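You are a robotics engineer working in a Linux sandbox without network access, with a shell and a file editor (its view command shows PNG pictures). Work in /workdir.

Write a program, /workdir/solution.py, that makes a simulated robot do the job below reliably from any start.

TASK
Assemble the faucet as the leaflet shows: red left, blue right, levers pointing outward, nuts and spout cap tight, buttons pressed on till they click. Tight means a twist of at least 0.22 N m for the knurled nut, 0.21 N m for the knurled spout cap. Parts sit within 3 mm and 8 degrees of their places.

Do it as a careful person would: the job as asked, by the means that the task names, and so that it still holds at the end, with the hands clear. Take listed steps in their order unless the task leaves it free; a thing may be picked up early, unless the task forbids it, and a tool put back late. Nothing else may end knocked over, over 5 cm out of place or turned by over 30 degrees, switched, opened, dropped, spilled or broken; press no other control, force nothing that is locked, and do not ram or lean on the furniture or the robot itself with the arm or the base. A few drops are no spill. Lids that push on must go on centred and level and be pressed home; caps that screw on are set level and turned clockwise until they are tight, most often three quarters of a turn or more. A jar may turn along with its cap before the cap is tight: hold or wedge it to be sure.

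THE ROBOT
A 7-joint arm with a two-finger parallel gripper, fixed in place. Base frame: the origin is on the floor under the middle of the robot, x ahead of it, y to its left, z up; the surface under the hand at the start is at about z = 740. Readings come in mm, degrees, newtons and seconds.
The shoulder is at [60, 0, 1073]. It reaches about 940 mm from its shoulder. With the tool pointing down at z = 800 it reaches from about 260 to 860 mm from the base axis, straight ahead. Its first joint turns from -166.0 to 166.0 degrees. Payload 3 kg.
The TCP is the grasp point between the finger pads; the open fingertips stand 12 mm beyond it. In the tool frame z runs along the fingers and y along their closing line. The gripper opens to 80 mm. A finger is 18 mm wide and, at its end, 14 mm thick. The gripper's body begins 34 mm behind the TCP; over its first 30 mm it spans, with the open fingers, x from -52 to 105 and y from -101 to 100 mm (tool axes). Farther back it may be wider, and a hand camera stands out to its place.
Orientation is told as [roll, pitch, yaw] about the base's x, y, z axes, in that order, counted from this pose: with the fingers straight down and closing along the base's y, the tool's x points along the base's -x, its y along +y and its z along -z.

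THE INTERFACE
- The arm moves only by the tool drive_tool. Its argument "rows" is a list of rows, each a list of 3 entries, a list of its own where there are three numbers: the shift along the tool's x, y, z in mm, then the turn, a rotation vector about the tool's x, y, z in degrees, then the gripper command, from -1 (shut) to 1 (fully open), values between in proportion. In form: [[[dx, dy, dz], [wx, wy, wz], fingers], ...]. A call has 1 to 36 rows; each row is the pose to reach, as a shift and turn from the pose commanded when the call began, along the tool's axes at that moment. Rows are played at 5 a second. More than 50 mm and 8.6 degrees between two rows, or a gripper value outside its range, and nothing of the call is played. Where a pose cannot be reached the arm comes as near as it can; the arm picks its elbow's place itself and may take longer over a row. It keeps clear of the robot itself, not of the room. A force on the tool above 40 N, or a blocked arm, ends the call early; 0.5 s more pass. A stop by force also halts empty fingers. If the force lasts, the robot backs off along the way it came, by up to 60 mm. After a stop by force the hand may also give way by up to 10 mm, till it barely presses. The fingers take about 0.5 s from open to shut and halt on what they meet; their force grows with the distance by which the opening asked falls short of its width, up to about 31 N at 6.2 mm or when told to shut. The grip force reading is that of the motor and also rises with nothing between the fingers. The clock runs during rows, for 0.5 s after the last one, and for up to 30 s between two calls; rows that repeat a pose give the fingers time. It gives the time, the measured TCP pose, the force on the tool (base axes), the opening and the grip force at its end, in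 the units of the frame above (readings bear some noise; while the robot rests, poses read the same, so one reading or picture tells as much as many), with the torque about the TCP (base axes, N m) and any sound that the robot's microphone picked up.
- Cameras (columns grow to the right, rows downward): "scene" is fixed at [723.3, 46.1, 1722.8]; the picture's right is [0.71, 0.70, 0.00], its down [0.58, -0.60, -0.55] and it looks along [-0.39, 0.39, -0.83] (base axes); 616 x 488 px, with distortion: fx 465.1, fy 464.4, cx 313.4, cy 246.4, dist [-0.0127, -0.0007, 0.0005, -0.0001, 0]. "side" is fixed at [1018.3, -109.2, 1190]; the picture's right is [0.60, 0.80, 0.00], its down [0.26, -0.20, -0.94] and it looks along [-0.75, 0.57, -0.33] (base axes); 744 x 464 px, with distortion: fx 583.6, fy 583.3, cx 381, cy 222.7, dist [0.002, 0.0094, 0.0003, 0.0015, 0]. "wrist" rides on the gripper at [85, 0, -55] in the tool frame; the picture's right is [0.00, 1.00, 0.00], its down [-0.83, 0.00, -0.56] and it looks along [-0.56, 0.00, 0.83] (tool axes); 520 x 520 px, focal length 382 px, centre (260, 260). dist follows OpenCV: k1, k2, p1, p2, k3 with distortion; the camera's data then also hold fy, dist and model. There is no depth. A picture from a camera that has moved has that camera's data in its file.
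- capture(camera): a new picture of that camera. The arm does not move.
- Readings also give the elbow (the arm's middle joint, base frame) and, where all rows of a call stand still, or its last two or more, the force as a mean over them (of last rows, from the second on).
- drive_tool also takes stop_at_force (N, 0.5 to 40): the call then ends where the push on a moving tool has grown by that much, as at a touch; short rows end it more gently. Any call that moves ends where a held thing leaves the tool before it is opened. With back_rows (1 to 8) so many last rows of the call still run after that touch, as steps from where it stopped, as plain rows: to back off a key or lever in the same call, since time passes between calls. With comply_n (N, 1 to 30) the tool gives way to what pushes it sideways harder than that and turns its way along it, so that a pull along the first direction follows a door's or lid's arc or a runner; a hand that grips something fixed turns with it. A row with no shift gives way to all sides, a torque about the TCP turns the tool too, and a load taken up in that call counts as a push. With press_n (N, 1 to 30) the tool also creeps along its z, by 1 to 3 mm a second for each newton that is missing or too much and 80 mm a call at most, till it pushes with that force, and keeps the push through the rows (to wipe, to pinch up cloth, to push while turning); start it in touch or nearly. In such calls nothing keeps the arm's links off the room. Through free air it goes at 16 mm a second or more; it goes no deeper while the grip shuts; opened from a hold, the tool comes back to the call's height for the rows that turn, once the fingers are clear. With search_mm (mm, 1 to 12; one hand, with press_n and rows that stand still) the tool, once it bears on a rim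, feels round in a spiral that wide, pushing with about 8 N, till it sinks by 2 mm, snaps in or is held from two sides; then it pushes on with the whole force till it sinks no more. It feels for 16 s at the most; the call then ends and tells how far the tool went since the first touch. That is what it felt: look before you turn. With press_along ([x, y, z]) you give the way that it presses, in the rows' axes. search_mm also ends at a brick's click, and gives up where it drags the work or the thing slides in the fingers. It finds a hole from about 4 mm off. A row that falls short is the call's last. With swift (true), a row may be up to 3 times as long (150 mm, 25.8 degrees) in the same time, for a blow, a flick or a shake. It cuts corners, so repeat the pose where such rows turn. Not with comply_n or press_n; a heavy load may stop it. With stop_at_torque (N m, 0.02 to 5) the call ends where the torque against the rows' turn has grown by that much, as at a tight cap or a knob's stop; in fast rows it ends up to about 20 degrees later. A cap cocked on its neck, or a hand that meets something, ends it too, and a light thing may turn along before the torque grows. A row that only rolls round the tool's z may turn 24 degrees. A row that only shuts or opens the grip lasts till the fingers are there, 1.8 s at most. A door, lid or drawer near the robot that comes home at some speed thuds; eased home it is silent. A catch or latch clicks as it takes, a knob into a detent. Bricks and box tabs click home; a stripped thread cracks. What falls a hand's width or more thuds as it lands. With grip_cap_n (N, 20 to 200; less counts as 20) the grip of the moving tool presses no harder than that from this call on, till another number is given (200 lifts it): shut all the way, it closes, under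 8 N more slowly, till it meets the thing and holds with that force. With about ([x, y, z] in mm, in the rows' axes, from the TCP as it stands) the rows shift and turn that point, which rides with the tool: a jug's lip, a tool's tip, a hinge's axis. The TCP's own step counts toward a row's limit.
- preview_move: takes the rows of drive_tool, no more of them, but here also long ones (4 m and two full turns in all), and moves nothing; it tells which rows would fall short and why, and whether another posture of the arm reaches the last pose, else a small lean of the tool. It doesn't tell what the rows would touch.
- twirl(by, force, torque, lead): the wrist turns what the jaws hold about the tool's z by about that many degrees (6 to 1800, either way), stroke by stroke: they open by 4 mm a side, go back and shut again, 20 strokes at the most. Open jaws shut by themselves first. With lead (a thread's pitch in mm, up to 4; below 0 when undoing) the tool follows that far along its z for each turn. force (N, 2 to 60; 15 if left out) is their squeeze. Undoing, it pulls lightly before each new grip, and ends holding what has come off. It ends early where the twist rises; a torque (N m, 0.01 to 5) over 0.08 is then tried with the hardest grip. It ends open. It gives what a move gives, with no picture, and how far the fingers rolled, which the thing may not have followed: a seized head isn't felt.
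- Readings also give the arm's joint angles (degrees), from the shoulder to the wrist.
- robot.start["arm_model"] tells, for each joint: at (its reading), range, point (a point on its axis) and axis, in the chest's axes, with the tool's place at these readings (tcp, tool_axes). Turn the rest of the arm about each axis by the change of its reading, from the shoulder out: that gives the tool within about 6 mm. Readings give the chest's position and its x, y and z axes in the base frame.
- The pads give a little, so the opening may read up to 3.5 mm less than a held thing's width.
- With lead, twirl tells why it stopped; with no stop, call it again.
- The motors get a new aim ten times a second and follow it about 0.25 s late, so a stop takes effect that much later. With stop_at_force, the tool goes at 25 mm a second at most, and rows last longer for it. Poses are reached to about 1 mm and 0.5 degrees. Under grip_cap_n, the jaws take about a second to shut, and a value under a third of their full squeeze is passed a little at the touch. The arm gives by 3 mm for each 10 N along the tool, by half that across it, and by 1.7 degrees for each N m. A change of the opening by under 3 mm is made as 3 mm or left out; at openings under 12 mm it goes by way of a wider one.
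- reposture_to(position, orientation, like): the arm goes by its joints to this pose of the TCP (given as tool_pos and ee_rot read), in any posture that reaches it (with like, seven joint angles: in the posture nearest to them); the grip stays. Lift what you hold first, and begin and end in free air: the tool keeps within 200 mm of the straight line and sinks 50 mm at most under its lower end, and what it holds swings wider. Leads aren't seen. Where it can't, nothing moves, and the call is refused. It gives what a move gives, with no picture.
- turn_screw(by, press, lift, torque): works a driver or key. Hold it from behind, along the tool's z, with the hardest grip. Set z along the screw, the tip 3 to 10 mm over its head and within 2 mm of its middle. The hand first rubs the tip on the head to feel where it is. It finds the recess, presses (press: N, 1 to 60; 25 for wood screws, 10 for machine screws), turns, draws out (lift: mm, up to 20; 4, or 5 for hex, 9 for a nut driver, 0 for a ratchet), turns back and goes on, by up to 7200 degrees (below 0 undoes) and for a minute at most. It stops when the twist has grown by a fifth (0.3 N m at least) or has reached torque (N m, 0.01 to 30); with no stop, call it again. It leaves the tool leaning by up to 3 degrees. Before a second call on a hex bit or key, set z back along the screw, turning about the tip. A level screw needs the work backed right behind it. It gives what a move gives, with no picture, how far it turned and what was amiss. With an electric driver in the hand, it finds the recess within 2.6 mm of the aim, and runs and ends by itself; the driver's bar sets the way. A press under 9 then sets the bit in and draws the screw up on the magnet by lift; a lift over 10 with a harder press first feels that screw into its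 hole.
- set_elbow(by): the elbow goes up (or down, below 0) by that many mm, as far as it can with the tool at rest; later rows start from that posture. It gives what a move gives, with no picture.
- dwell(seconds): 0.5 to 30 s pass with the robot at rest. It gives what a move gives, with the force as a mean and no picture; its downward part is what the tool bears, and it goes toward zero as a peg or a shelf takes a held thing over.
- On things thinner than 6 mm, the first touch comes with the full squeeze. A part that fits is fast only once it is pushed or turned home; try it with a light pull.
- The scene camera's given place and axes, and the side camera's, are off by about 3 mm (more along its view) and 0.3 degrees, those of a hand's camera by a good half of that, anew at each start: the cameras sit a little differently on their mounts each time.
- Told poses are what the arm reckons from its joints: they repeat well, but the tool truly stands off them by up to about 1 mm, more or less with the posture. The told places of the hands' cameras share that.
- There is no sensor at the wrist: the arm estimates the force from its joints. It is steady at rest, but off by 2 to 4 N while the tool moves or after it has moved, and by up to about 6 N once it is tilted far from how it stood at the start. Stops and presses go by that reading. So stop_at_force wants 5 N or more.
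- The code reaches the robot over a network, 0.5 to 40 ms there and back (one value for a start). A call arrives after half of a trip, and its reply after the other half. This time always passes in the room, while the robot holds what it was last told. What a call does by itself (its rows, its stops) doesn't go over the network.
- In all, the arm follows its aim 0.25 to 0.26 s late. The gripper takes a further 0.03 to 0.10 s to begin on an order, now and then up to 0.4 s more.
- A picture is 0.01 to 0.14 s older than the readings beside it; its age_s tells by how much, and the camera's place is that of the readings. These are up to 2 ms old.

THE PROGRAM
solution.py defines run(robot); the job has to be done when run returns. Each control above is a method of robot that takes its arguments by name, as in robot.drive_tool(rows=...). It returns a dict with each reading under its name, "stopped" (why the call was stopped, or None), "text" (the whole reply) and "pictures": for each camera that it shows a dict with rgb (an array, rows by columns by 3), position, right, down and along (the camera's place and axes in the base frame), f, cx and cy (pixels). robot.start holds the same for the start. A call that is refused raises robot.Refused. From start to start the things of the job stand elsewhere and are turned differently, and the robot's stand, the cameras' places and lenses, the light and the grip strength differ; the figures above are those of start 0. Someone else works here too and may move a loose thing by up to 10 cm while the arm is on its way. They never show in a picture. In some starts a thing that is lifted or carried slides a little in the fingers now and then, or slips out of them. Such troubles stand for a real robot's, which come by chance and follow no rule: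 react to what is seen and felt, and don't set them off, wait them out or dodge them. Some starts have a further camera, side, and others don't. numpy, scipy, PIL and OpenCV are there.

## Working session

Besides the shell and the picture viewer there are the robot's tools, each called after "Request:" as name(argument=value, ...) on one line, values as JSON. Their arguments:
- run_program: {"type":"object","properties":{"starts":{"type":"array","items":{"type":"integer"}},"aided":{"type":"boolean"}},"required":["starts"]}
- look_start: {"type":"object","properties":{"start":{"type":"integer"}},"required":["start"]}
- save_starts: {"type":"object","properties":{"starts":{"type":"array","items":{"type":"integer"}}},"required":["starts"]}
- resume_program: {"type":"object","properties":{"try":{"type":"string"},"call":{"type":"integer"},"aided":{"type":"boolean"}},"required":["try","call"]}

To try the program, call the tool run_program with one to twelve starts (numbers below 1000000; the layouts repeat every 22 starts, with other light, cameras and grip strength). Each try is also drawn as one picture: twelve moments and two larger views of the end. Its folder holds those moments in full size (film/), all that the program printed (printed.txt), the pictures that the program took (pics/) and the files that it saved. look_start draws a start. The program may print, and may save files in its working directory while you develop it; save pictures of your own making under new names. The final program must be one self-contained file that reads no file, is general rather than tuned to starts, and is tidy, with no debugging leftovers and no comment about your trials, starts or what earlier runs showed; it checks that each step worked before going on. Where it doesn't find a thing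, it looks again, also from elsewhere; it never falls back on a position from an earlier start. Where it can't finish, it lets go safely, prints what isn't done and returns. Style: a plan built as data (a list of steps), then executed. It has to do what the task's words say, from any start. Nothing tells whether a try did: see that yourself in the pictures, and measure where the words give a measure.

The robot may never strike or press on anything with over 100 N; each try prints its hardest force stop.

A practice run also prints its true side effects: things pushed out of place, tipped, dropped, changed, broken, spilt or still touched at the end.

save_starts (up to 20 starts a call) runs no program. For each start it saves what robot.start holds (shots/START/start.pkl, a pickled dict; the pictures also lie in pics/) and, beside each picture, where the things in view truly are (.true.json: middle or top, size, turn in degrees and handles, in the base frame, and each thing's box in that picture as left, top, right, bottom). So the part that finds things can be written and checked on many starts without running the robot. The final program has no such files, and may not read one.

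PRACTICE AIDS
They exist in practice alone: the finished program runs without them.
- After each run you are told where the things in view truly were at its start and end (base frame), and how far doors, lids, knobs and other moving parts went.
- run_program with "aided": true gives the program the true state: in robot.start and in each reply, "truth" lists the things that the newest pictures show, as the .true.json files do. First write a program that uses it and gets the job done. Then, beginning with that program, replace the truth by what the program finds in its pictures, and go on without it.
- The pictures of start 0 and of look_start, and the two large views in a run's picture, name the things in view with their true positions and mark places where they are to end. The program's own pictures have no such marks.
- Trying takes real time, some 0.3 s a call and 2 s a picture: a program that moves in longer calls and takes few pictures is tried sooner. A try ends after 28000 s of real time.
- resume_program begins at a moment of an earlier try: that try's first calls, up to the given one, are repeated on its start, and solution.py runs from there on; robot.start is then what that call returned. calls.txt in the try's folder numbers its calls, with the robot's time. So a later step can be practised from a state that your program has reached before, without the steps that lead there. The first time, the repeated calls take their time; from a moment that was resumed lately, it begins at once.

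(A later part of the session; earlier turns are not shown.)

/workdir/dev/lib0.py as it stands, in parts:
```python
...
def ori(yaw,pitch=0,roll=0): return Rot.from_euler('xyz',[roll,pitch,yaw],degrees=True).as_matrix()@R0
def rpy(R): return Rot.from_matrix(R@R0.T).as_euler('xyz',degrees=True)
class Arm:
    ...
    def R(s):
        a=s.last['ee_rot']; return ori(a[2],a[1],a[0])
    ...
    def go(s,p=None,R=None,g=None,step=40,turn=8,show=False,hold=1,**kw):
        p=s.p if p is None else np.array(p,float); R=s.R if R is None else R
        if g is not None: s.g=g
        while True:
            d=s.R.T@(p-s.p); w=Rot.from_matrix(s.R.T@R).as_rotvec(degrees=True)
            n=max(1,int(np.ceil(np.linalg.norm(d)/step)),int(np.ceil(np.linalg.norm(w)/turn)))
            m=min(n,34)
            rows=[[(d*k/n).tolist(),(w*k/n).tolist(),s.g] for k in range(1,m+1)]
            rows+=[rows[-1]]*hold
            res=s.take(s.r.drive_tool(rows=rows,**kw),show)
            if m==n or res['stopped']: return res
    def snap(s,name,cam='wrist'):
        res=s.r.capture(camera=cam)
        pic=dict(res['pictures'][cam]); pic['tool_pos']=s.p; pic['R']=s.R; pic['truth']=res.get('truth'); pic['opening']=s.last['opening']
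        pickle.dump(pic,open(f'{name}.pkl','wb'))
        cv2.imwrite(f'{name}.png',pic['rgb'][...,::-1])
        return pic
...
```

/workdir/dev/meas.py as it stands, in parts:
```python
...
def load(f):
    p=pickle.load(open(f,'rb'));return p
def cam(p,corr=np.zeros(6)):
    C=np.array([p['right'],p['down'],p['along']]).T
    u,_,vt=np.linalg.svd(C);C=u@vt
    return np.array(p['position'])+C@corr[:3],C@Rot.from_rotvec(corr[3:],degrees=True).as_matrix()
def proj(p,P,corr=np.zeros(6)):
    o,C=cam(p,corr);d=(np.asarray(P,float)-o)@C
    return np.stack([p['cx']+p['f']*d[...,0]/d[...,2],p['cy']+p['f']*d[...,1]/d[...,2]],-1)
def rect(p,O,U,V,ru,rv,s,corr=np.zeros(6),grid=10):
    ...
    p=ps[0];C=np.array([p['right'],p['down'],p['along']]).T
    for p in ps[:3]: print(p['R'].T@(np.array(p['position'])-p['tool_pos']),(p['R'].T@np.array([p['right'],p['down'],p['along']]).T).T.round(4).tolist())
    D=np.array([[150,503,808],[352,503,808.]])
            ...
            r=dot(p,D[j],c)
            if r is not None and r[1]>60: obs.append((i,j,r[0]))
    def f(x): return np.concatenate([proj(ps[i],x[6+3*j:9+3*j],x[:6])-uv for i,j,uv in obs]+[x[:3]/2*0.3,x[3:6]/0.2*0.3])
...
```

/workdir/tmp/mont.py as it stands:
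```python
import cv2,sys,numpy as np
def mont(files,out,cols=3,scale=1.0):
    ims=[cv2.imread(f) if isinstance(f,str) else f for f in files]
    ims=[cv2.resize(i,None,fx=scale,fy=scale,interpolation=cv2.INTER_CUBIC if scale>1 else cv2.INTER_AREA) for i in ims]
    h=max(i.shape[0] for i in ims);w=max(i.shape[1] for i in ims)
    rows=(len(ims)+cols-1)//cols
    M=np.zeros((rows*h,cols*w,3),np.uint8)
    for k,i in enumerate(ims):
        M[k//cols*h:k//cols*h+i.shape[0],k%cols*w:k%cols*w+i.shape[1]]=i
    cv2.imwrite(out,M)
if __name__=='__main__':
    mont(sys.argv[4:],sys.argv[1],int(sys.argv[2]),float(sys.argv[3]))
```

```bash
cd /workdir; cat > tmp/t.py <<'E'
import sys;sys.path.insert(0,'/workdir/dev')
from meas import *
import glob
np.set_printoptions(suppress=True,precision=2,linewidth=200)
M=np.array([[0,1,0],[-0.82708,0,-0.56208],[-0.56208,0,0.82708]]).T
for f in sorted(glob.glob('runs/005_start0/*.pkl'))[::2]:
    p=load(f)
    if 'dist' in p: continue
    o,C=cam(p)
    print(f[16:],p['tool_pos'],rpy(p['R']),o-p['tool_pos']-p['R']@[85,0,-55],Rot.from_matrix(C@M.T@p['R'].T).as_rotvec(degrees=True))
for s in range(10):
    st=load(f'shots/{s}/start.pkl');p=st['pictures']['wrist'];a=st['ee_rot'];R=ori(a[2],a[1],a[0]);o,C=cam(p)
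    print(s,o-st['tool_pos']-R@[85,0,-55],Rot.from_matrix(C@M.T@R.T).as_rotvec(degrees=True),np.array(st['arm_model']['tcp'])+st['chest position']-st['tool_pos'])
E
python3 tmp/t.py
```

```text
bell0.pkl [-37.7 535.5 828.5] [  0.  -31.1 119.9] [-0.94 -0.08 -0.19] [-0.02 -0.06  0.04]
btn0.pkl [292.5 319.  812.7] [ -0.3 -30.6   0.1] [-1.24 -0.31 -0.27] [ 0.04 -0.12  0.09]
cap1.pkl [564.  382.7 827.6] [  0.  -15.6  59.6] [-1.09 -0.13 -0.42] [ 0.02 -0.15 -0.01]
cart1.pkl [372.7 404.5 850.6] [  0.  -30.9 -16.1] [-1.19 -0.06 -0.34] [-0.   -0.16  0.03]
deck0.pkl [251.6 479.2 975.4] [ 0.2  0.2 89.9] [-1.24  0.01 -0.3 ] [ 0.02 -0.15  0.05]
deck10.pkl [251.3 426.3 942.8] [ -0.3 -20.8  89.9] [-1.04  0.09 -0.23] [-0.04 -0.09  0.06]
deck2.pkl [190.5 540.1 974.3] [-0.4  0.1  0.3] [-0.9  -0.24 -0.15] [ 0.02 -0.08  0.01]
deck4.pkl [251.1 559.6 985.3] [  0.1  14.1 -89.7] [-1.24 -0.14 -0.15] [-0.06 -0.1   0.01]
deck6.pkl [250.8 564.9 985. ] [-0.2 28.9 89.9] [-1.12 -0.17 -0.03] [ 0.01 -0.12  0.02]
deck8.pkl [311.9 540.2 974.8] [ -0.1   0.  179.7] [-0.8  -0.16 -0.2 ] [-0.04 -0.1   0.05]
fing0.pkl [ 683.   142.9 1100.5] [   0.1    0.3 -144.1] [-1.06 -0.05 -0.44] [ 0.01 -0.07  0.07]
lever1.pkl [-189.3  610.4  827.6] [  0.  -10.9 150.1] [-1.17 -0.31 -0.33] [-0.03 -0.12  0.08]
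near1.pkl [121.2 523.1 910. ] [  0.  -16.1  29.8] [-1.1  -0.23 -0.37] [-0.01 -0.08  0.02]
near3.pkl [351.3 493.  902.1] [  0.  -25.8  89.7] [-0.87 -0.24 -0.32] [-0.04 -0.09  0.07]
nut0.pkl [-23.4 382.5 816.7] [  0.1 -30.7  89.8] [-0.84  0.07 -0.5 ] [ 0.05 -0.07  0.04]
rod0.pkl [489.7 476.9 866. ] [  0.  -30.5  60.4] [-0.74 -0.15 -0.45] [ 0.05 -0.08  0.02]
spout0.pkl [608.2 481.7 846. ] [  0.  -30.6 -12. ] [-1.25 -0.13 -0.07] [ 0.02 -0.11  0.11]
spout2.pkl [685.4 455.3 873.6] [ -0.1   4.5 119.8] [-1.08 -0.06 -0.4 ] [ 0.01 -0.05  0.04]
0 [-1.   -0.   -0.25] [-0.02 -0.12  0.02] [-0.1  0.   0.1]
1 [-0.6  -0.45 -0.1 ] [-0.05 -0.04 -0.1 ] [-0.1 -0.2  0.1]
2 [-0.7  0.9 -0.5] [-0.05 -0.09  0.01] [-0.1 -0.2  0. ]
3 [ 1.1 -0.6 -0.1] [ 0.01  0.1  -0.02] [-0.1  0.1  0.2]
4 [-0.9  0.  -0.2] [-0.    0.05 -0.07] [-0.2  0.1  0. ]
5 [ 1.   0.4 -0.5] [-0.12 -0.04 -0.06] [-0.  -0.1 -0.1]
6 [-0.4  -0.55 -0.4 ] [ 0.02 -0.11  0.03] [ 0.4  0.3 -0.2]
7 [-0.7  0.8 -0.2] [-0.02 -0.09  0.07] [ 0.2  0.3 -0.1]
8 [-0.5   0.95 -0.3 ] [-0.03 -0.07  0.09] [ 0.1 -0.1  0.1]
9 [ 0.6  0.1 -0.1] [0.04 0.09 0.11] [-0.1  0.  -0.1]
```

```bash
cd /workdir; python3 - <<'E'
import re
s=open('dev/meas.py').read()
s=s.replace("""    C=np.array([p['right'],p['down'],p['along']]).T
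    u,_,vt=np.linalg.svd(C);C=u@vt
    return np.array(p['position'])+C@corr[:3],""","""    C=p['R']@np.array([[0,1,0],[-0.82708,0,-0.56208],[-0.56208,0,0.82708]]).T
    return p['tool_pos']+p['R']@[85,0,-55]+C@corr[:3],""")
s=s.replace("if r is not None and r[1]>60:","if r is not None and r[1]>60 and (i,j) not in((3,0),(14,0),(11,0)):")
s=s.replace("    for p in ps[:3]: print","    for p in ps[:0]: print").replace("import sys;","import sys,numpy;numpy.set_printoptions(suppress=True,precision=2,linewidth=200);")
open('dev/meas.py','w').write(s)
E
python3 dev/meas.py; cat > tmp/t.py <<'E'
import sys;sys.path.insert(0,'/workdir/dev')
from meas import *
c=np.load('tmp/corr0.npy');R='runs/005_start0/'
O=np.array([250.7,538.8,812.5])
ims=[]
ims.append(rect(load(R+'deck6.pkl'),O,[1,0,0],[0,1,0],(-170,170),(-65,65),4.4,c))
cv2.imwrite('tmp/a.png',ims[0])
ims=[]
for f,dx,yaw in [('near0',-102,90),('near1',-102,30),('near2',0,60)]:
    p=load(R+f+'.pkl');o,_=cam(p,c);P=O+[dx,0,0];d=P-o;U=np.array([d[1],-d[0],0]);U/=np.linalg.norm(U)
    ims.append(rect(p,P,U,[0,0,1],(-25,25),(-15,90),7,c))
ims.append(rect(load('runs/004_start0/deck0.pkl'),O+[-102,0,22],[1,0,0],[0,1,0],(-25,25),(-25,25),7,c,5))
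mont(ims,'tmp/b.png',4)
E
python3 tmp/t.py
```

```text
[ -0.48   1.9   -0.76  -0.02   0.09   0.02 148.19 498.87 812.17 352.33 499.02 812.24]
[(0, 0, [-0.1, 0.2]), (0, 1, [0.0, 0.3]), (1, 0, [0.0, -0.3]), (1, 1, [0.1, -0.3]), (2, 0, [0.3, 0.1]), (2, 1, [0.0, 0.0]), (3, 1, [0.2, -0.2]), (4, 0, [-0.2, 0.1]), (4, 1, [-0.2, 0.0]), (5, 0, [0.0, 0.1]), (5, 1, [0.2, -0.1]), (6, 0, [-0.0, 0.1]), (6, 1, [0.1, 0.1]), (7, 0, [0.1, -0.1]), (7, 1, [0.5, -0.3]), (8, 0, [0.2, 0.0]), (8, 1, [0.1, 0.1]), (9, 0, [-0.2, -0.0]), (9, 1, [-0.3, -0.1]), (10, 0, [0.0, 0.2]), (10, 1, [0.0, -0.0]), (11, 1, [0.1, 0.1]), (12, 0, [-0.1, 0.0]), (13, 0, [-0.2, -0.3]), (14, 1, [-0.3, 0.2]), (15, 1, [0.0, 0.1]), (16, 1, [-0.1, -0.2])]
[0.18 0.29 0.25 0.05 0.04 0.04 0.1  0.1  0.21 0.1  0.1  0.19]
```

View /workdir/tmp/a.png

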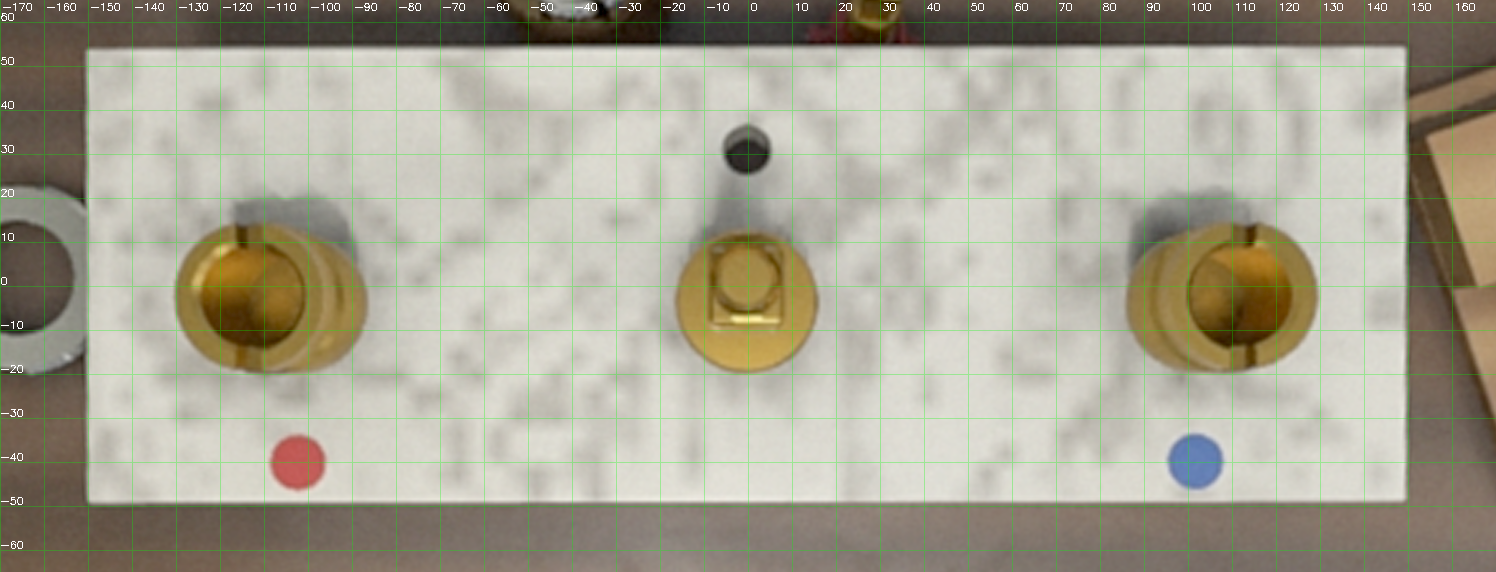

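View /workdir/tmp/b.png

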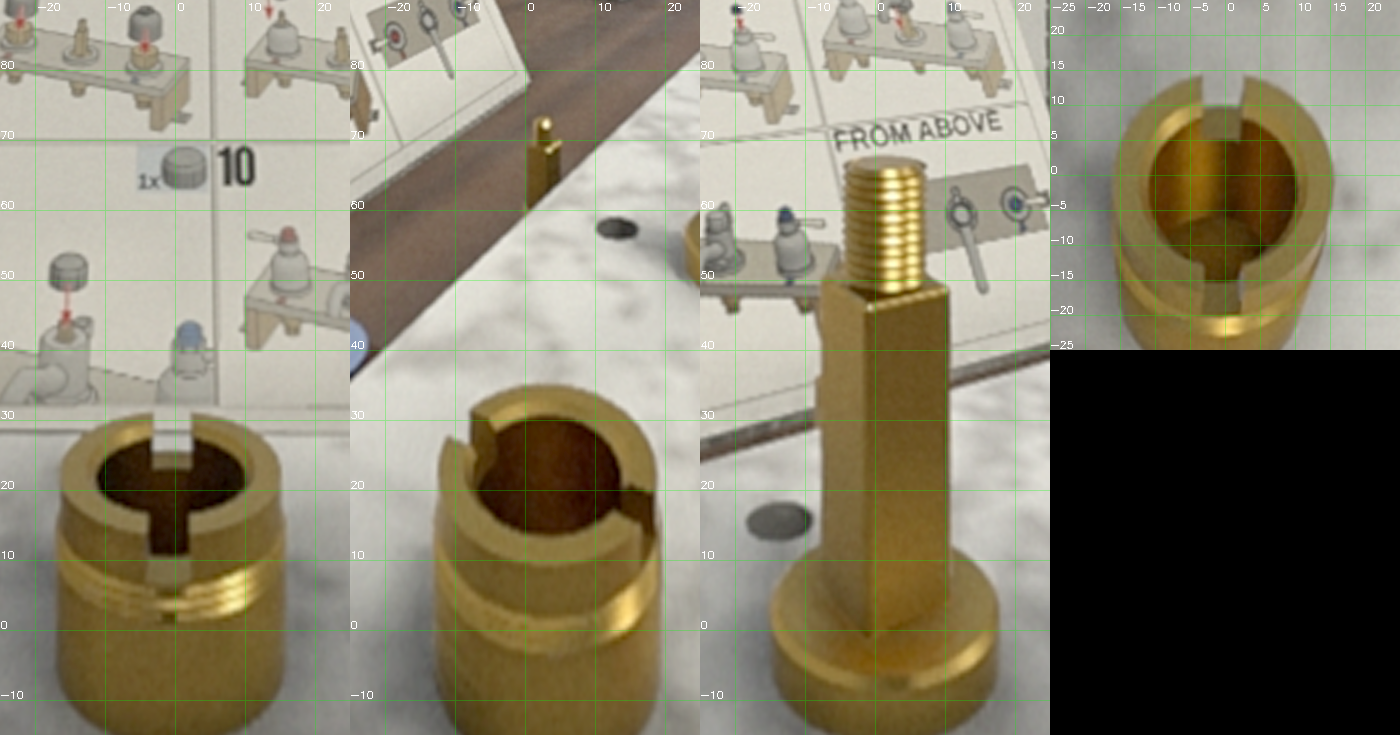

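```bash
cd /workdir; cat > dev/efit.py <<'E'
from meas import *
from scipy.ndimage import map_coordinates
c0=np.load('/workdir/tmp/corr0.npy')
def circ(c,r,n=60,a0=0,a1=360):
    a=np.radians(np.linspace(a0,a1,n,endpoint=False));return np.array(c)+r*np.stack([np.cos(a),np.sin(a),0*a],-1),np.stack([-np.sin(a),np.cos(a),0*a],-1)
def seg(a,b,n=10):
    a=np.array(a,float);b=np.array(b,float);t=(np.arange(n)+1)/(n+1);return a+t[:,None]*(b-a),np.tile((b-a)/np.linalg.norm(b-a),(n,1))
def cat(l): return np.vstack([a for a,b in l]),np.vstack([b for a,b in l])
def fit(ps,model,x0,rs=(5,3,2,1.5,1.5)):
    x=np.array(x0,float)
    for r in rs:
        obs=[]
        for p in ps:
            if 'sm' not in p: p['sm']=cv2.GaussianBlur(p['rgb'].astype(np.float32),(0,0),0.7)
            P,T=model(x,p);uv=proj(p,P,c0);t=proj(p,P+0.1*T,c0)-uv;t/=np.linalg.norm(t,axis=1)[:,None];n=t[:,::-1]*[1,-1]
            s=np.arange(-r-.5,r+.51,0.25);q=(uv[:,None]+s[None,:,None]*n[:,None]).astype(np.float32)
            v=np.stack([map_coordinates(p['sm'][...,k],[q[...,1],q[...,0]],order=3,prefilter=False) for k in range(3)],-1)
            g=np.linalg.norm(v[:,4:]-v[:,:-4],axis=-1);k=g.argmax(1);w=g.max(1);ok=(k>0)&(k<g.shape[1]-1)&(w>4)
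            obs.append((uv+s[k+2][:,None]*n,n,ok*np.minimum(w/15,1)))
        f=lambda x:np.concatenate([((proj(p,model(x,p)[0],c0)-e)*n).sum(1)*w for p,(e,n,w) in zip(ps,obs)]+[(x-x0)*0.01])
        s=least_squares(f,x,loss='cauchy',f_scale=0.4);x=s.x
    return x,round(float(np.mean((np.abs(s.fun[:-len(x)])<0.5)&(np.concatenate([o[2] for o in obs])>0))),2)
def side(p,c,r,z0,z1,n=10):
    o,_=cam(p,c0);d=(o-c)[:2];L=np.linalg.norm(d);d/=L;out=[]
    for sg in(1,-1):
        e=d*r/L+sg*np.array([-d[1],d[0]])*np.sqrt(1-(r/L)**2)
        out.append(seg([*(c[:2]+r*e),z0],[*(c[:2]+r*e),z1],n))
    return cat(out)
def sq(c,h,yaw):
    a=np.radians(yaw+45+90*np.arange(5));V=np.array(c)+h*2**.5*np.stack([np.cos(a),np.sin(a),0*a],-1)
    return cat([seg(V[i],V[i+1],8) for i in range(4)])
def L(*n): return [load('/workdir/runs/'+('004' if k[0]=='_' else '005')+'_start0/'+k.lstrip('_')+'.pkl') for k in n]
C=lambda x,p:circ(x[:3],x[3])
E
cat > tmp/t.py <<'E'
import sys;sys.path.insert(0,'/workdir/dev')
from efit import *
D=L(*[f'deck{k}' for k in (0,1,2,4,5,6,7,8,9,10)])
print('valveL top out',fit(L('near0','near1','_deck0')+D,C,[148.3,535,835,15]))
print('valveR top out',fit(L('near3','near4','_deck2')+D,C,[352.3,535,835,15]))
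print('valveL bore',fit(L('near0','near1','_deck0')+D,C,[148.3,535,834,10.5],(2,1.5,1.5)))
print('valveL side',fit(L('near0','near1'),lambda x,p:side(p,np.r_[x[:2],0],x[2],813,824),[148.3,535,16]))
print('flange side',fit(L('near1','near2'),lambda x,p:side(p,np.r_[x[:2],0],x[2],812,817),[250.3,535,16]))
print('flange top',fit(L('near1','near2','_deck1')+D,C,[250.3,535,818,16],(2,1.5,1.5)))
print('shank top',fit(L('near1','near2','_deck1')+D,C,[250.3,535,880,6],(2,1.5,1.5)))
print('shank sq',fit(L('near1','near2','_deck1')+D,lambda x,p:sq(x[:3],x[3],0),[250.3,535,863,7],(2,1.5,1.5)))
print('hole',fit(L('near1','near2','_deck0','_deck2','deck2','deck4','deck6','deck8'),C,[250.3,570,812,5.5]))
print('dot',fit(L('near0','near1','_deck0')+D,C,[148.2,498.9,812,6]))
def deck(x,p):
    V=[[x[0],x[2],x[4]],[x[1],x[2],x[4]],[x[1],x[3],x[4]],[x[0],x[3],x[4]]];return cat([seg(V[i],V[(i+1)%4],20) for i in range(4)])
print('deck',fit(D,deck,[100.3,400.3,489.5,593,812],(2,1.5,1.5)))
print('ring in',fit(L('_ring'),lambda x,p:circ([x[0],x[1],749],x[2]),[-53,342,16.5]))
print('ring out',fit(L('_ring'),lambda x,p:circ([x[0],x[1],749],x[2]),[-53,342,25.5]))
print('nut out',fit(L('_nut'),lambda x,p:circ([x[0],x[1],760],x[2]),[82,418,20]))
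print('nut in',fit(L('_nut'),lambda x,p:circ([x[0],x[1],760],x[2]),[82,418,7]))
print('bell top',fit(L('_bell','bell0','bell1'),C,[-61,577,787,12.5]))
print('bell in',fit(L('_bell','bell0','bell1'),C,[-61,577,787,6.5]))
print('lever top',fit(L('_lever','lever0','lever1'),C,[-187,615,758,12.5]))
print('lever sq',fit(L('_lever','lever0','lever1'),lambda x,p:sq(x[:3],x[3],x[4]),[-187,615,758,4.3,-16]))
print('btn',fit(L('_btn','btn0'),C,[342,320,749,9.5]))
print('cart top',fit(L('_cart','cart0','cart1','cart2'),C,[419,392,820,2.7]))
print('cart sq',fit(L('_cart','cart0','cart1','cart2'),lambda x,p:sq(x[:3],x[3],x[4]),[419,392,813,4,164]))
print('cart body',fit(L('_cart','cart0','cart1','cart2'),C,[419,392,770,10]))
ims=[]
for f,P in [('cart0',(419,392)),('cart1',(419,392)),('bell0',(-61,577)),('cap0',(579,408)),('btn0',(342,320)),('rod0',(514,519))]:
    p=L(f)[0];o,_=cam(p,c0);P=np.array([*P,740]);d=P-o;U=np.array([d[1],-d[0],0]);U/=np.linalg.norm(U);w=27 if f=='bell0' else 18
    ims.append(rect(p,P,U,[0,0,1],(-w,w),(-12,100),6,c0))
cv2.imwrite('tmp/a.png',np.hstack(ims))
E
python3 tmp/t.py
```

```text
valveL top out (array([148.21, 534.69, 832.3 ,  15.8 ]), 0.37)
valveR top out (array([352.24, 535.11, 838.16,  15.31]), 0.7)
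valveL bore (array([148.23, 534.94, 836.31,  10.62]), 0.45)
valveL side (array([148.12, 534.84,  15.73]), 0.95)
flange side (array([250.18, 534.96,  15.7 ]), 0.9)
flange top (array([250.21, 534.89, 818.91,  15.93]), 0.53)
shank top (array([250.23, 534.94, 879.72,   6.01]), 0.49)
shank sq (array([250.27, 534.91, 863.48,   6.82]), 0.47)
hole (array([250.18, 569.95, 812.04,   5.6 ]), 0.91)
dot (array([148.3 , 498.85, 812.34,   6.28]), 0.92)
deck (array([100.32, 400.33, 489.75, 593.2 , 812.1 ]), 0.81)
ring in (array([-52.94, 341.92,  16.33]), 1.0)
ring out (array([-52.93, 342.17,  25.59]), 0.83)
nut out (array([ 81.63, 417.8 ,  19.16]), 0.97)
nut in (array([ 81.62, 417.81,   6.96]), 1.0)
bell top (array([-61.24, 577.28, 787.1 ,  12.65]), 0.89)
bell in (array([-61.23, 577.25, 787.1 ,   6.86]), 0.94)
lever top (array([-185.85,  617.7 ,  756.87,   13.3 ]), 0.12)
lever sq (array([-187.33,  612.4 ,  759.78,    3.65,  -16.6 ]), 0.28)
btn (array([342.48, 319.74, 749.74,   9.59]), 0.85)
cart top (array([418.92, 392.51, 819.16,   2.96]), 0.55)
cart sq (array([418.93, 392.58, 812.12,   3.98, 164.26]), 0.5)
cart body (array([419.  , 392.6 , 769.67,  10.13]), 0.6)
```

View /workdir/tmp/a.png

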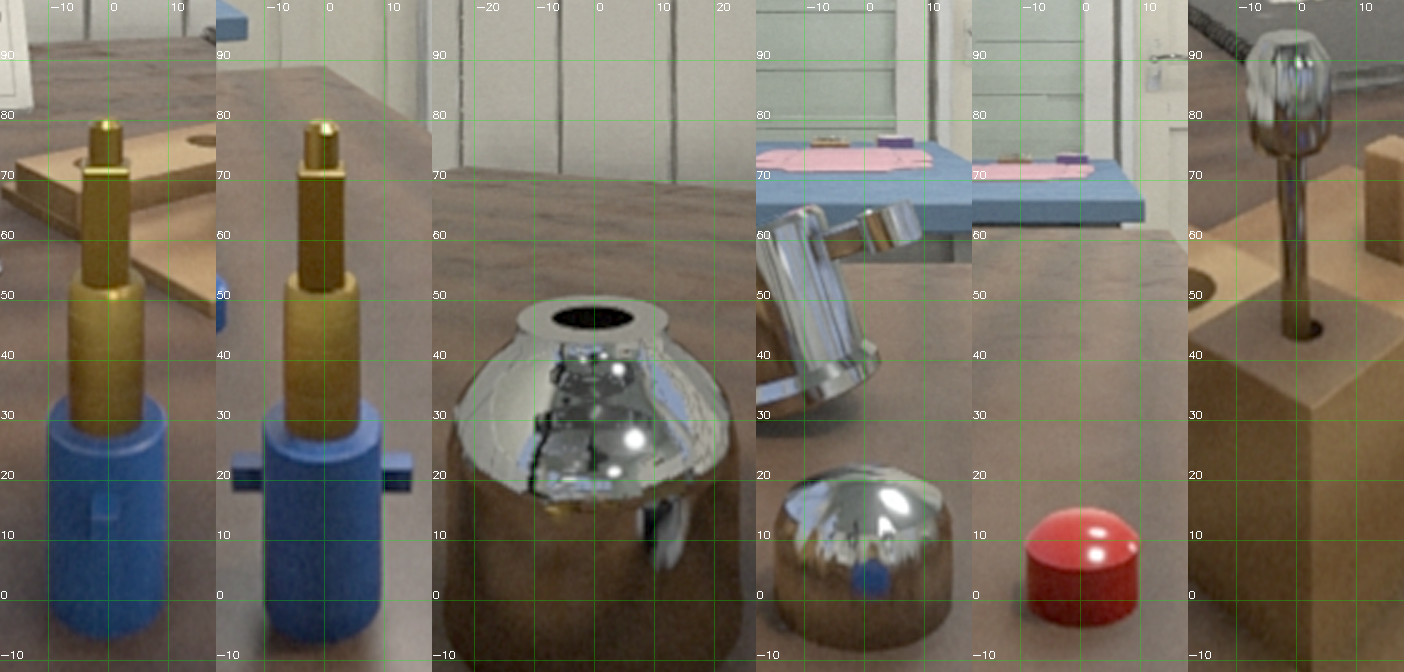

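```bash
cd /workdir; cat >> dev/lib0.py <<'E'
def brief(tag,r):
    x={k:v for k,v in r.items() if k not in('text','pictures','truth','stopped','clock','tool_pos','ee_rot','force','torque','opening','grip_force','joint angles','elbow','chest position','chest axes','mean force',"joints allow a turn about the tool's z of")}
    print(tag,r['clock'],r['tool_pos'],r['ee_rot'],'F',r['force'],'T',r['torque'],'op',r['opening'],r['grip_force'],r['stopped'],x)
class Arm2(Arm):
    def take(s,res,show=False):
        s.last=res
        if show or res['stopped']: brief(show,res)
        return res
    def exact(s,p,R=None,**kw):
        R=s.R if R is None else R
        s.go(p,R,hold=2,**kw)
        for i in range(3):
            if np.linalg.norm(s.p-p)<0.3 and np.degrees(Rot.from_matrix(s.R.T@R).magnitude())<0.2: break
            s.go(p,R,hold=1)
    def grip(s,w,show=False,**kw):
        s.g=max(-1,min(1,w/40-1));return s.take(s.r.drive_tool(rows=[[[0,0,0],[0,0,0],s.g]]*3,**kw),show)
    def down(s,d,f=8,show='down',step=3):
        n=max(1,int(np.ceil(abs(d)/step)));v=s.R.T@[0,0,-d]
        return s.take(s.r.drive_tool(rows=[[(v*k/n).tolist(),[0,0,0],s.g] for k in range(1,n+1)],stop_at_force=f),show)
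    def pick(s,x,y,z,yaw,w,H=960):
        s.go([s.p[0],s.p[1],H]);s.go([x,y,H],ori(yaw),g=min(1,w/40-1));s.exact([x,y,z+25],ori(yaw));s.exact([x,y,z],ori(yaw));s.grip(0,'grip');s.go([x,y,H],show='lifted')
    def truth(s,name,near,cam='scene'):
        t=s.r.capture(camera=cam)['truth']
        t=t['things'] if isinstance(t,dict) else t
        t=[o for o in t if name in o['name']]
        t.sort(key=lambda o:np.linalg.norm(np.array(o['centre'][:2])-near[:2]))
        print('   truth',[(o['name'],o['centre'],o['yaw'],o['tilt'],o['foot_top_z']) for o in t[:1]])
E
cat dev/lib0.py > solution.py; cat >> solution.py <<'E'
def run(robot):
    a=Arm2(robot)
    C=np.array([250.2,534.9,812]);Lv=C+[-102,0,0];Rv=C+[102,0,0]
    for k,(P,yaw,T,py) in enumerate([((-52.9,342),90,Lv,0),((-256.4,505),110,Rv,180),((43.8,546),0,C,90)]):
        a.pick(*P,753.5 if k<2 else 756,yaw,75)
        a.go([T[0],T[1],960],ori(py if k!=1 else 135));a.exact(T+[0,0,45 if k<2 else 90]);a.snap(f'ring{k}')
        a.down(34 if k<2 else 70,show='ringdown');a.snap(f'ring{k}b');a.grip(70,'open');a.go(a.p+[0,0,80]);a.snap(f'ring{k}c');a.truth('ring',T)
    a.pick(418.95,392.55,806,74.2,40)
    a.go([Rv[0],Rv[1],960],ori(90));a.exact(Rv+[0,0,100]);a.snap('cart0');a.down(45);a.snap('cart1');a.truth('blue cart',Rv);a.grip(30);a.go(a.p+[0,0,50]);a.snap('cart2');a.truth('blue cart',Rv)
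    a.pick(81.6,417.8,763,90,65)
    a.go([Rv[0],Rv[1],960],ori(90));a.exact(Rv+[0,0,110]);a.snap('nut0');a.down(85);a.snap('nut1');a.snap('nut1s','side');a.truth('nut',Rv)
E
```

```text
(no output)
```

Request:
run_program(starts=[0], aided=true)

```text
start 0: the program ran to its end; ended at 144 s after 117 calls; force stops 0; side effects: faucet nut1 is still touched; faucet cold is still touched; picture: runs/006_start0/film.png
truly, at the start (base frame, mm): base ring middle [44.0, 546.0, 744.0], turned -155.0 degrees; base ring middle [-256.0, 505.0, 744.0], turned -137.0 degrees; base ring middle [-53.0, 342.0, 744.0], turned 155.0 degrees; red cartridge middle [282.0, 609.0, 780.0], turned 83.0 degrees; bell cover middle [205.0, 631.0, 763.0], turned 21.0 degrees; lever handle middle [-48.0, 782.0, 749.0], turned 156.0 degrees; blue cartridge middle [419.0, 392.0, 780.0], turned 164.0 degrees; bell cover middle [-61.0, 577.0, 763.0], turned -72.0 degrees; lever handle middle [-209.0, 621.0, 749.0], turned -16.0 degrees; spout middle [678.0, 468.0, 765.0], turned 168.0 degrees; lift rod middle [514.0, 519.0, 790.0], turned 19.0 degrees; knurled nut middle [82.0, 418.0, 750.0], turned -52.0 degrees; red button middle [342.0, 320.0, 746.0], turned -151.0 degrees; knurled nut middle [-23.0, 431.0, 750.0], turned -47.0 degrees; blue button middle [523.0, 401.0, 746.0], turned 30.0 degrees; knurled spout cap middle [579.0, 408.0, 750.0], turned 14.0 degrees
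truly, at the end (base frame, mm): base ring middle [250.0, 535.0, 816.0], turned -65.0 degrees; base ring middle [352.0, 536.0, 816.0], turned -113.0 degrees; base ring middle [147.0, 535.0, 816.0], turned 66.0 degrees; red cartridge middle [282.0, 609.0, 780.0], turned 83.0 degrees; bell cover middle [205.0, 631.0, 763.0], turned 21.0 degrees; blue cartridge middle [352.0, 534.0, 854.0], turned 180.0 degrees; bell cover middle [-61.0, 577.0, 763.0], turned -72.0 degrees; lever handle middle [-209.0, 621.0, 749.0], turned -16.0 degrees; spout middle [678.0, 468.0, 765.0], turned 168.0 degrees; lift rod middle [514.0, 519.0, 790.0], turned 19.0 degrees; knurled nut middle [352.0, 534.0, 846.0], turned -52.0 degrees; red button middle [342.0, 320.0, 746.0], turned -151.0 degrees; knurled nut middle [-23.0, 431.0, 750.0], turned -47.0 degrees; blue button middle [523.0, 401.0, 746.0], turned 30.0 degrees; knurled spout cap middle [579.0, 408.0, 750.0], turned 14.0 degrees; parts board middle [543.0, 568.0, 763.0], turned 19.0 degrees
, 535.3, 825.3] [-0.2, -0.1, 134.8] F [0.1, 0.6, 0.9] T [0.0, -0.05, 0.13] op 69.5 0.0 None {}
   truth [('base ring', [352.0, 536.0, 816.0], -113.0, 0, [812.0, 821.0])]
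grip 75.2 [43.3, 545.5, 756.0] [0.1, 0.2, 0.0] F [0.3, 0.7, -2.0] T [-0.02, 0.03, -0.03] op 52.6 31.1 None {}
lifted 77.1 [43.1, 546.1, 960.1] [0.1, 0.2, -0.1] F [0.2, 0.9, -1.3] T [-0.1, 0.01, -0.07] op 52.6 30.8 None {}
ringdown 89.3 [250.2, 535.3, 845.9] [-0.3, -0.3, 90.3] F [-0.2, -0.3, -0.1] T [0.03, 0.02, 0.05] op 52.6 30.9 stopped in row 22: the force on the tool changed by as much as was asked; the commanded pose now lies on the row's line, as far along as the tool got {'stopped in row 22': "the force on the tool changed by as much as was asked; the commanded pose now lies on the row's line, as far along as the tool got"}
open 90.6 [250.2, 535.3, 845.9] [-0.3, -0.3, 90.3] F [0.0, 0.0, -0.6] T [0.0, 0.02, 0.05] op 69.6 0.0 None {}
   truth [('base ring', [250.0, 535.0, 816.0], -65.0, 0, [812.0, 821.0])]
grip 104.5 [418.8, 392.9, 806.2] [0.1, -0.4, 74.2] F [-0.2, 0.1, 0.0] T [0.04, -0.17, -0.03] op 7.3 30.8 None {}
lifted 106.0 [419.2, 392.4, 959.7] [0.1, -0.4, 74.2] F [0.1, -0.4, -1.7] T [0.07, -0.06, -0.18] op 7.3 30.6 None {}
down 114.8 [352.0, 535.3, 880.2] [0.0, 0.2, 90.0] F [0.4, -0.3, 0.7] T [0.2, 0.01, -0.1] op 7.3 31.1 stopped in row 13: the force on the tool changed by as much as was asked; the commanded pose now lies on the row's line, as far along as the tool got {'stopped in row 13': "the force on the tool changed by as much as was asked; the commanded pose now lies on the row's line, as far along as the tool got"}
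   truth [('blue cartridge', [352.0, 535.0, 854.0], 180.0, 1, [814.0, 894.0])]
   truth [('blue cartridge', [352.0, 534.0, 854.0], 180.0, 0, [814.0, 894.0])]
grip 130.5 [81.8, 418.6, 763.8] [0.1, 0.2, 90.2] F [0.5, 0.7, -2.6] T [-0.06, -0.03, -0.19] op 40.0 31.0 None {}
lifted 132.2 [81.3, 415.8, 959.4] [0.0, -0.1, 90.2] F [0.7, 1.6, -1.6] T [-0.14, 0.08, -0.15] op 40.0 31.0 None {}
down 143.9 [352.3, 534.8, 859.5] [0.0, -0.2, 90.2] F [0.5, 0.4, 1.2] T [0.13, -0.05, 0.03] op 40.0 31.6 stopped in row 24: the force on the tool changed by as much as was asked; the commanded pose now lies on the row's line, as far along as the tool got {'stopped in row 24': "the force on the tool changed by as much as was asked; the commanded pose now lies on the row's line, as far along as the tool got"}
   truth [('knurled nut', [352.0, 534.0, 846.0], -52.0, 1, [835.0, 856.0])]
```

```bash
cd /workdir; R=runs/006_start0; cut -c1-150 $R/printed.txt | head -12; tail -4 $R/calls.txt; python3 - <<'E'
import sys;sys.path.insert(0,'tmp')
from mont import *
R='runs/006_start0/'
ims=[cv2.imread(R+n+'.png')[150:520,75:445] for n in 'ring0 ring2b ring2c cart0 cart1 cart2 nut0 nut1'.split()]
mont(ims,'tmp/b.png',4,1)
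E
sed -i 's/s\.r\.drive_tool(rows=rows,\*\*kw),show)/s.r.drive_tool(rows=rows,**kw),show)/; s/^    print(tag,r\[.clock.\].*/    x={k:v for k,v in x.items() if not k.startswith("stopped")};print(tag,r["clock"],r["tool_pos"],r["ee_rot"],"F",r["force"],"T",r["torque"],"op",r["opening"],r["grip_force"],(r["stopped"] or "")[:70],x or "")/' dev/lib0.py
cat >> dev/lib0.py <<'E'
def spin(a,C,ang,step=4,dz=0,show='spin',**kw):
    n=int(np.ceil(abs(ang)/step));rows=[]
    for k in range(1,n+1):
        Q=Rot.from_euler('z',ang*k/n,degrees=True).as_matrix()
        p=C+Q@(a.p-C)+[0,0,dz*k/n]
        rows.append([(a.R.T@(p-a.p)).tolist(),(a.R.T@[0,0,ang*k/n]).tolist(),a.g])
    return a.take(a.r.drive_tool(rows=rows,**kw),show)
E
cat dev/lib0.py > solution.py; cat >> solution.py <<'E'
def run(robot):
    a=Arm2(robot);a.g=-1
    C=np.array([250.2,534.9,812]);Lv=C+[-102,0,0];Rv=C+[102,0,0]
    a.grip(60);a.go(a.p+[0,0,60]);a.truth('nut',Rv);a.snap('n0')
    # hand leans towards bearing b; camera on the other side
    def lean(b,t=40): return ori(b,t)
    R=lean(0);print(R[:,2],R[:,0])
    a.go(Rv+[0,0,150],ori(0));a.go(Rv+[0,0,110],R);a.snap('n1')
    for k in range(8):
        R=lean(30)
        a.exact(Rv+[0,0,45],R);a.exact(Rv+[0,0,31],R);a.grip(0,'grip');a.snap(f'g{k}')
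        r=spin(a,Rv,-100,stop_at_torque=0.3,press_n=4,press_along=(a.R.T@[0,0,-1]).tolist())
        a.truth('nut',Rv)
        a.grip(55)
        if r['stopped']: break
        spin(a,Rv,100,step=8,show=False)
    a.go(a.p+[0,0,30]);a.snap('end');a.truth('nut',Rv)
E
```

```text
grip 15.8 [-52.9, 342.1, 753.7] [0.1, -0.4, 89.9] F [0.4, 0.2, -0.7] T [0.01, 0.07, -0.1] op 52.8 31.2 None {}
lifted 17.8 [-53.3, 342.3, 959.6] [0.1, -0.3, 89.9] F [0.7, 0.5, -3.8] T [-0.05, 0.05, -0.15] op 52.8 31.5 None {}
ringdown 28.6 [147.7, 535.3, 825.7] [0.1, -0.1, 0.1] F [0.7, -0.8, 1.0] T [0.15, -0.07, 0.06] op 52.8 31.0 stopped in row 12: the force on the tool ch
open 30.1 [147.9, 534.3, 825.6] [0.1, -0.1, 0.1] F [0.6, -0.5, -0.5] T [0.05, -0.05, -0.04] op 69.8 0.0 None {}
   truth [('base ring', [147.0, 535.0, 816.0], 66.0, 0, [812.0, 821.0])]
grip 44.0 [-256.7, 504.9, 753.5] [-0.1, 0.4, 109.9] F [0.1, -0.4, 0.0] T [0.04, -0.09, 0.03] op 52.8 31.4 None {}
lifted 45.9 [-255.8, 504.3, 960.0] [-0.1, 0.5, 109.9] F [-0.4, -1.0, -2.3] T [0.12, -0.17, -0.16] op 52.8 30.7 None {}
ringdown 57.3 [352.2, 535.3, 825.3] [-0.2, -0.1, 134.8] F [0.2, 0.3, 1.0] T [0.0, -0.05, 0.14] op 52.5 30.1 stopped in row 12: the force on the tool c
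open 58.7 [352.3, 535.3, 825.3] [-0.2, -0.1, 134.8] F [0.1, 0.6, 0.9] T [0.0, -0.05, 0.13] op 69.5 0.0 None {}
   truth [('base ring', [352.0, 536.0, 816.0], -113.0, 0, [812.0, 821.0])]
grip 75.2 [43.3, 545.5, 756.0] [0.1, 0.2, 0.0] F [0.3, 0.7, -2.0] T [-0.02, 0.03, -0.03] op 52.6 31.1 None {}
lifted 77.1 [43.1, 546.1, 960.1] [0.1, 0.2, -0.1] F [0.2, 0.9, -1.3] T [-0.1, 0.01, -0.07] op 52.6 30.8 None {}
114 143.9 s drive_tool
115 143.9 s capture
116 144.0 s capture
117 144.0 s capture
```

View /workdir/tmp/b.png

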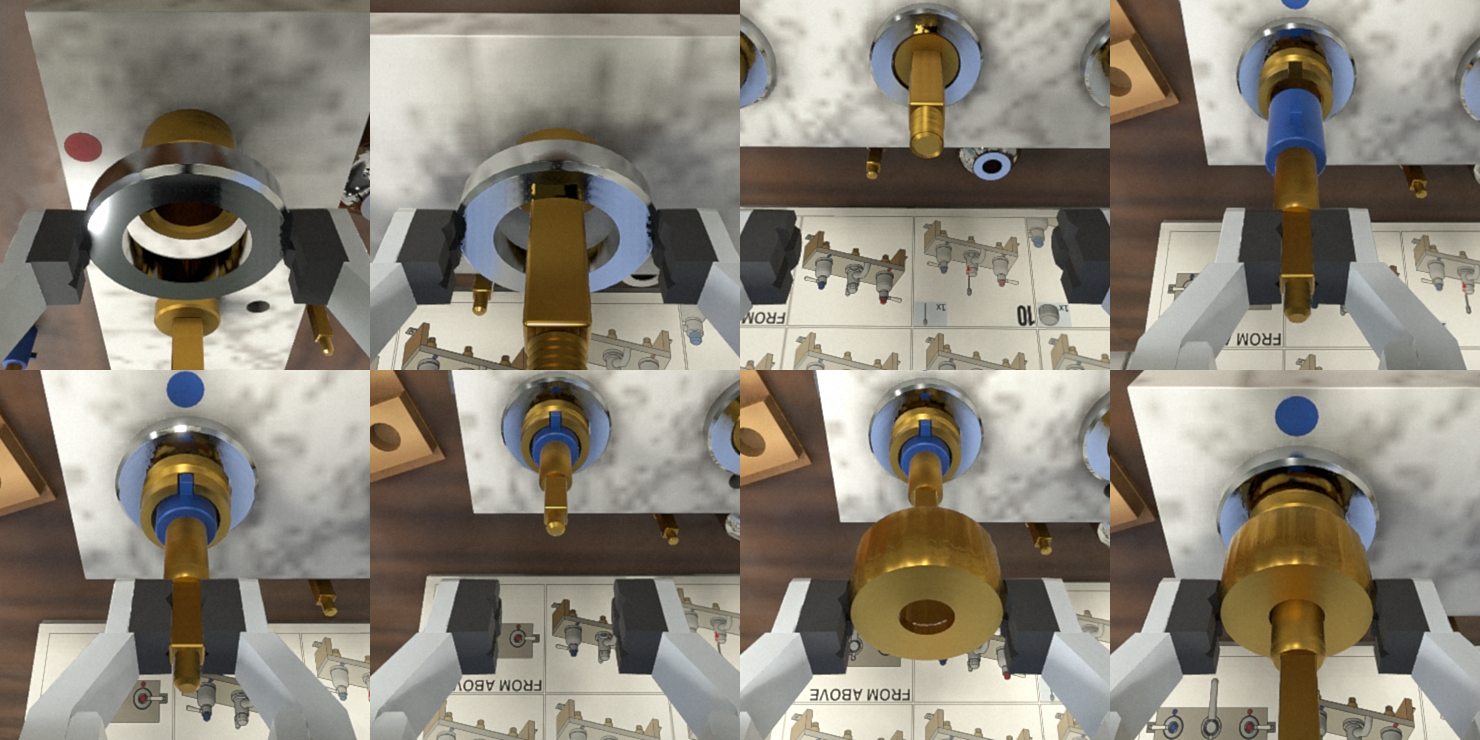

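Request:
resume_program(try="runs/006_start0", call=114, aided=true)

```text
start 0: the program ran to its end; ended at 309 s after 122 calls; force stops 0; side effects: none; picture: runs/007_start0/film.png
truly, at the start (base frame, mm): base ring middle [44.0, 546.0, 744.0], turned -155.0 degrees; base ring middle [-256.0, 505.0, 744.0], turned -137.0 degrees; base ring middle [-53.0, 342.0, 744.0], turned 155.0 degrees; red cartridge middle [282.0, 609.0, 780.0], turned 83.0 degrees; bell cover middle [205.0, 631.0, 763.0], turned 21.0 degrees; lever handle middle [-48.0, 782.0, 749.0], turned 156.0 degrees; blue cartridge middle [419.0, 392.0, 780.0], turned 164.0 degrees; bell cover middle [-61.0, 577.0, 763.0], turned -72.0 degrees; lever handle middle [-209.0, 621.0, 749.0], turned -16.0 degrees; spout middle [678.0, 468.0, 765.0], turned 168.0 degrees; lift rod middle [514.0, 519.0, 790.0], turned 19.0 degrees; knurled nut middle [82.0, 418.0, 750.0], turned -52.0 degrees; red button middle [342.0, 320.0, 746.0], turned -151.0 degrees; knurled nut middle [-23.0, 431.0, 750.0], turned -47.0 degrees; blue button middle [523.0, 401.0, 746.0], turned 30.0 degrees; knurled spout cap middle [579.0, 408.0, 750.0], turned 14.0 degrees
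truly, at the end (base frame, mm): base ring middle [250.0, 535.0, 816.0], turned -65.0 degrees; base ring middle [352.0, 536.0, 816.0], turned -113.0 degrees; base ring middle [147.0, 535.0, 816.0], turned 66.0 degrees; red cartridge middle [282.0, 609.0, 780.0], turned 83.0 degrees; bell cover middle [205.0, 631.0, 763.0], turned 21.0 degrees; lever handle middle [-48.0, 782.0, 749.0], turned 156.0 degrees; blue cartridge middle [352.0, 534.0, 854.0], turned 180.0 degrees; bell cover middle [-61.0, 577.0, 763.0], turned -72.0 degrees; lever handle middle [-209.0, 621.0, 749.0], turned -16.0 degrees; spout middle [678.0, 468.0, 765.0], turned 168.0 degrees; lift rod middle [514.0, 519.0, 790.0], turned 19.0 degrees; knurled nut middle [352.0, 535.0, 839.0], turned -134.0 degrees; red button middle [342.0, 320.0, 746.0], turned -151.0 degrees; knurled nut middle [-23.0, 431.0, 750.0], turned -47.0 degrees; blue button middle [523.0, 401.0, 746.0], turned 30.0 degrees; knurled spout cap middle [579.0, 408.0, 750.0], turned 14.0 degrees
.0, 852.0])]
[-0.64278761  0.         -0.76604444] [-0.76604444  0.          0.64278761]
grip 161.2 [352.4, 535.0, 842.7] [-0.2, 40.1, 29.8] F [1.0, 0.6, 0.2] T [0.15, -0.05, 0.19] op 40.0 30.9  
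spin 166.7 [352.3, 535.0, 842.3] [0.0, 40.1, -70.4] F [-0.5, 1.2, 1.9] T [0.12, -0.15, -0.21] op 40.0 31.3  
   truth [('knurled nut', [352.0, 535.0, 842.0], -152.0, 0, [832.0, 852.0])]
grip 180.2 [352.4, 535.0, 843.6] [-0.3, 40.0, 29.9] F [2.3, 2.7, -0.6] T [0.04, 0.08, 0.04] op 40.5 30.9  
spin 185.8 [352.2, 534.7, 843.2] [-0.3, 40.2, -70.3] F [-1.3, 1.0, 3.6] T [0.1, -0.17, -0.23] op 40.5 30.6  
   truth [('knurled nut', [352.0, 535.0, 841.0], 108.0, 0, [831.0, 851.0])]
grip 199.6 [352.1, 534.9, 842.8] [-0.2, 40.2, 30.2] F [0.1, 0.6, -0.8] T [0.08, 0.03, 0.18] op 39.6 31.1  
spin 205.2 [352.2, 535.0, 842.4] [-0.1, 40.3, -69.7] F [-2.1, 1.2, 4.5] T [0.02, -0.1, -0.22] op 39.6 30.8  
   truth [('knurled nut', [352.0, 535.0, 841.0], 8.0, 0, [831.0, 851.0])]
grip 219.1 [352.0, 534.7, 842.7] [0.2, 40.3, 30.2] F [0.6, 0.4, 0.1] T [0.11, -0.05, 0.17] op 40.2 30.3  
spin 224.7 [352.1, 535.1, 842.3] [0.3, 40.4, -70.0] F [-2.0, 0.3, 3.0] T [0.04, -0.23, -0.3] op 40.2 30.9  
   truth [('knurled nut', [352.0, 535.0, 840.0], -93.0, 0, [830.0, 850.0])]
grip 238.4 [351.9, 534.8, 843.5] [0.0, 39.7, 30.2] F [-0.7, 0.4, 0.1] T [0.13, -0.08, 0.1] op 40.4 31.5  
spin 243.9 [352.0, 535.2, 843.1] [0.1, 39.7, -70.0] F [0.2, 1.5, 2.1] T [0.0, -0.18, -0.22] op 40.4 31.7  
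   truth [('knurled nut', [352.0, 535.0, 840.0], 167.0, 0, [830.0, 850.0])]
grip 257.4 [351.9, 534.9, 842.9] [0.5, 39.8, 30.2] F [-0.5, 0.8, -0.5] T [-0.02, 0.01, 0.21] op 39.6 31.0  
spin 263.0 [352.0, 535.1, 842.5] [0.4, 39.9, -70.1] F [-3.4, 0.3, 3.9] T [0.01, -0.25, -0.19] op 39.6 31.0  
   truth [('knurled nut', [352.0, 535.0, 840.0], 67.0, 0, [830.0, 850.0])]
grip 276.9 [352.6, 535.0, 842.8] [-0.2, 40.2, 30.0] F [1.2, -0.5, 0.9] T [0.08, 0.14, 0.03] op 40.4 31.3  
spin 282.9 [352.3, 534.9, 842.6] [-0.2, 40.3, -69.9] F [1.1, 2.3, 3.6] T [-0.07, -0.05, -0.15] op 40.4 30.9  
   truth [('knurled nut', [352.0, 535.0, 839.0], -34.0, 0, [829.0, 849.0])]
grip 297.2 [352.4, 535.1, 843.4] [0.0, 39.7, 30.0] F [0.2, -0.5, 1.2] T [-0.05, -0.04, 0.15] op 40.4 30.5  
spin 302.8 [352.3, 534.7, 843.0] [-0.2, 39.9, -70.1] F [-1.5, 2.9, 4.1] T [0.02, -0.13, -0.32] op 40.4 31.1  
   truth [('knurled nut', [352.0, 535.0, 839.0], -134.0, 0, [829.0, 849.0])]
   truth [('knurled nut', [352.0, 535.0, 839.0], -134.0, 0, [829.0, 849.0])]
```

```bash
cd /workdir; tail -3 runs/007_start0/calls.txt; cat dev/lib0.py > solution.py; cat >> solution.py <<'E'
def run(robot):
    a=Arm2(robot);a.g=0.4
    C=np.array([250.2,534.9,812]);Lv=C+[-102,0,0];Rv=C+[102,0,0]
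    def lean(b,t=40): return ori(b,t)
    n=0
    for k in range(6):
        R=lean(30)
        a.exact(Rv+[0,0,31],R);a.grip(0,'grip')
        r=spin(a,Rv,-100,stop_at_torque=0.3)
        a.truth('nut',Rv)
        if r['stopped']:
            a.take(robot.dwell(seconds=1),'dwell')
            for j in range(5):
                spin(a,Rv,-3,step=1);a.truth('nut',Rv)
            break
        a.grip(55)
        spin(a,Rv,100,step=8,show=False)
    a.grip(55)
    a.go(a.p+[0,0,30]);a.snap('end');a.truth('nut',Rv)
E
```

```text
234 308.6 s drive_tool
235 308.6 s capture
236 308.6 s capture
```

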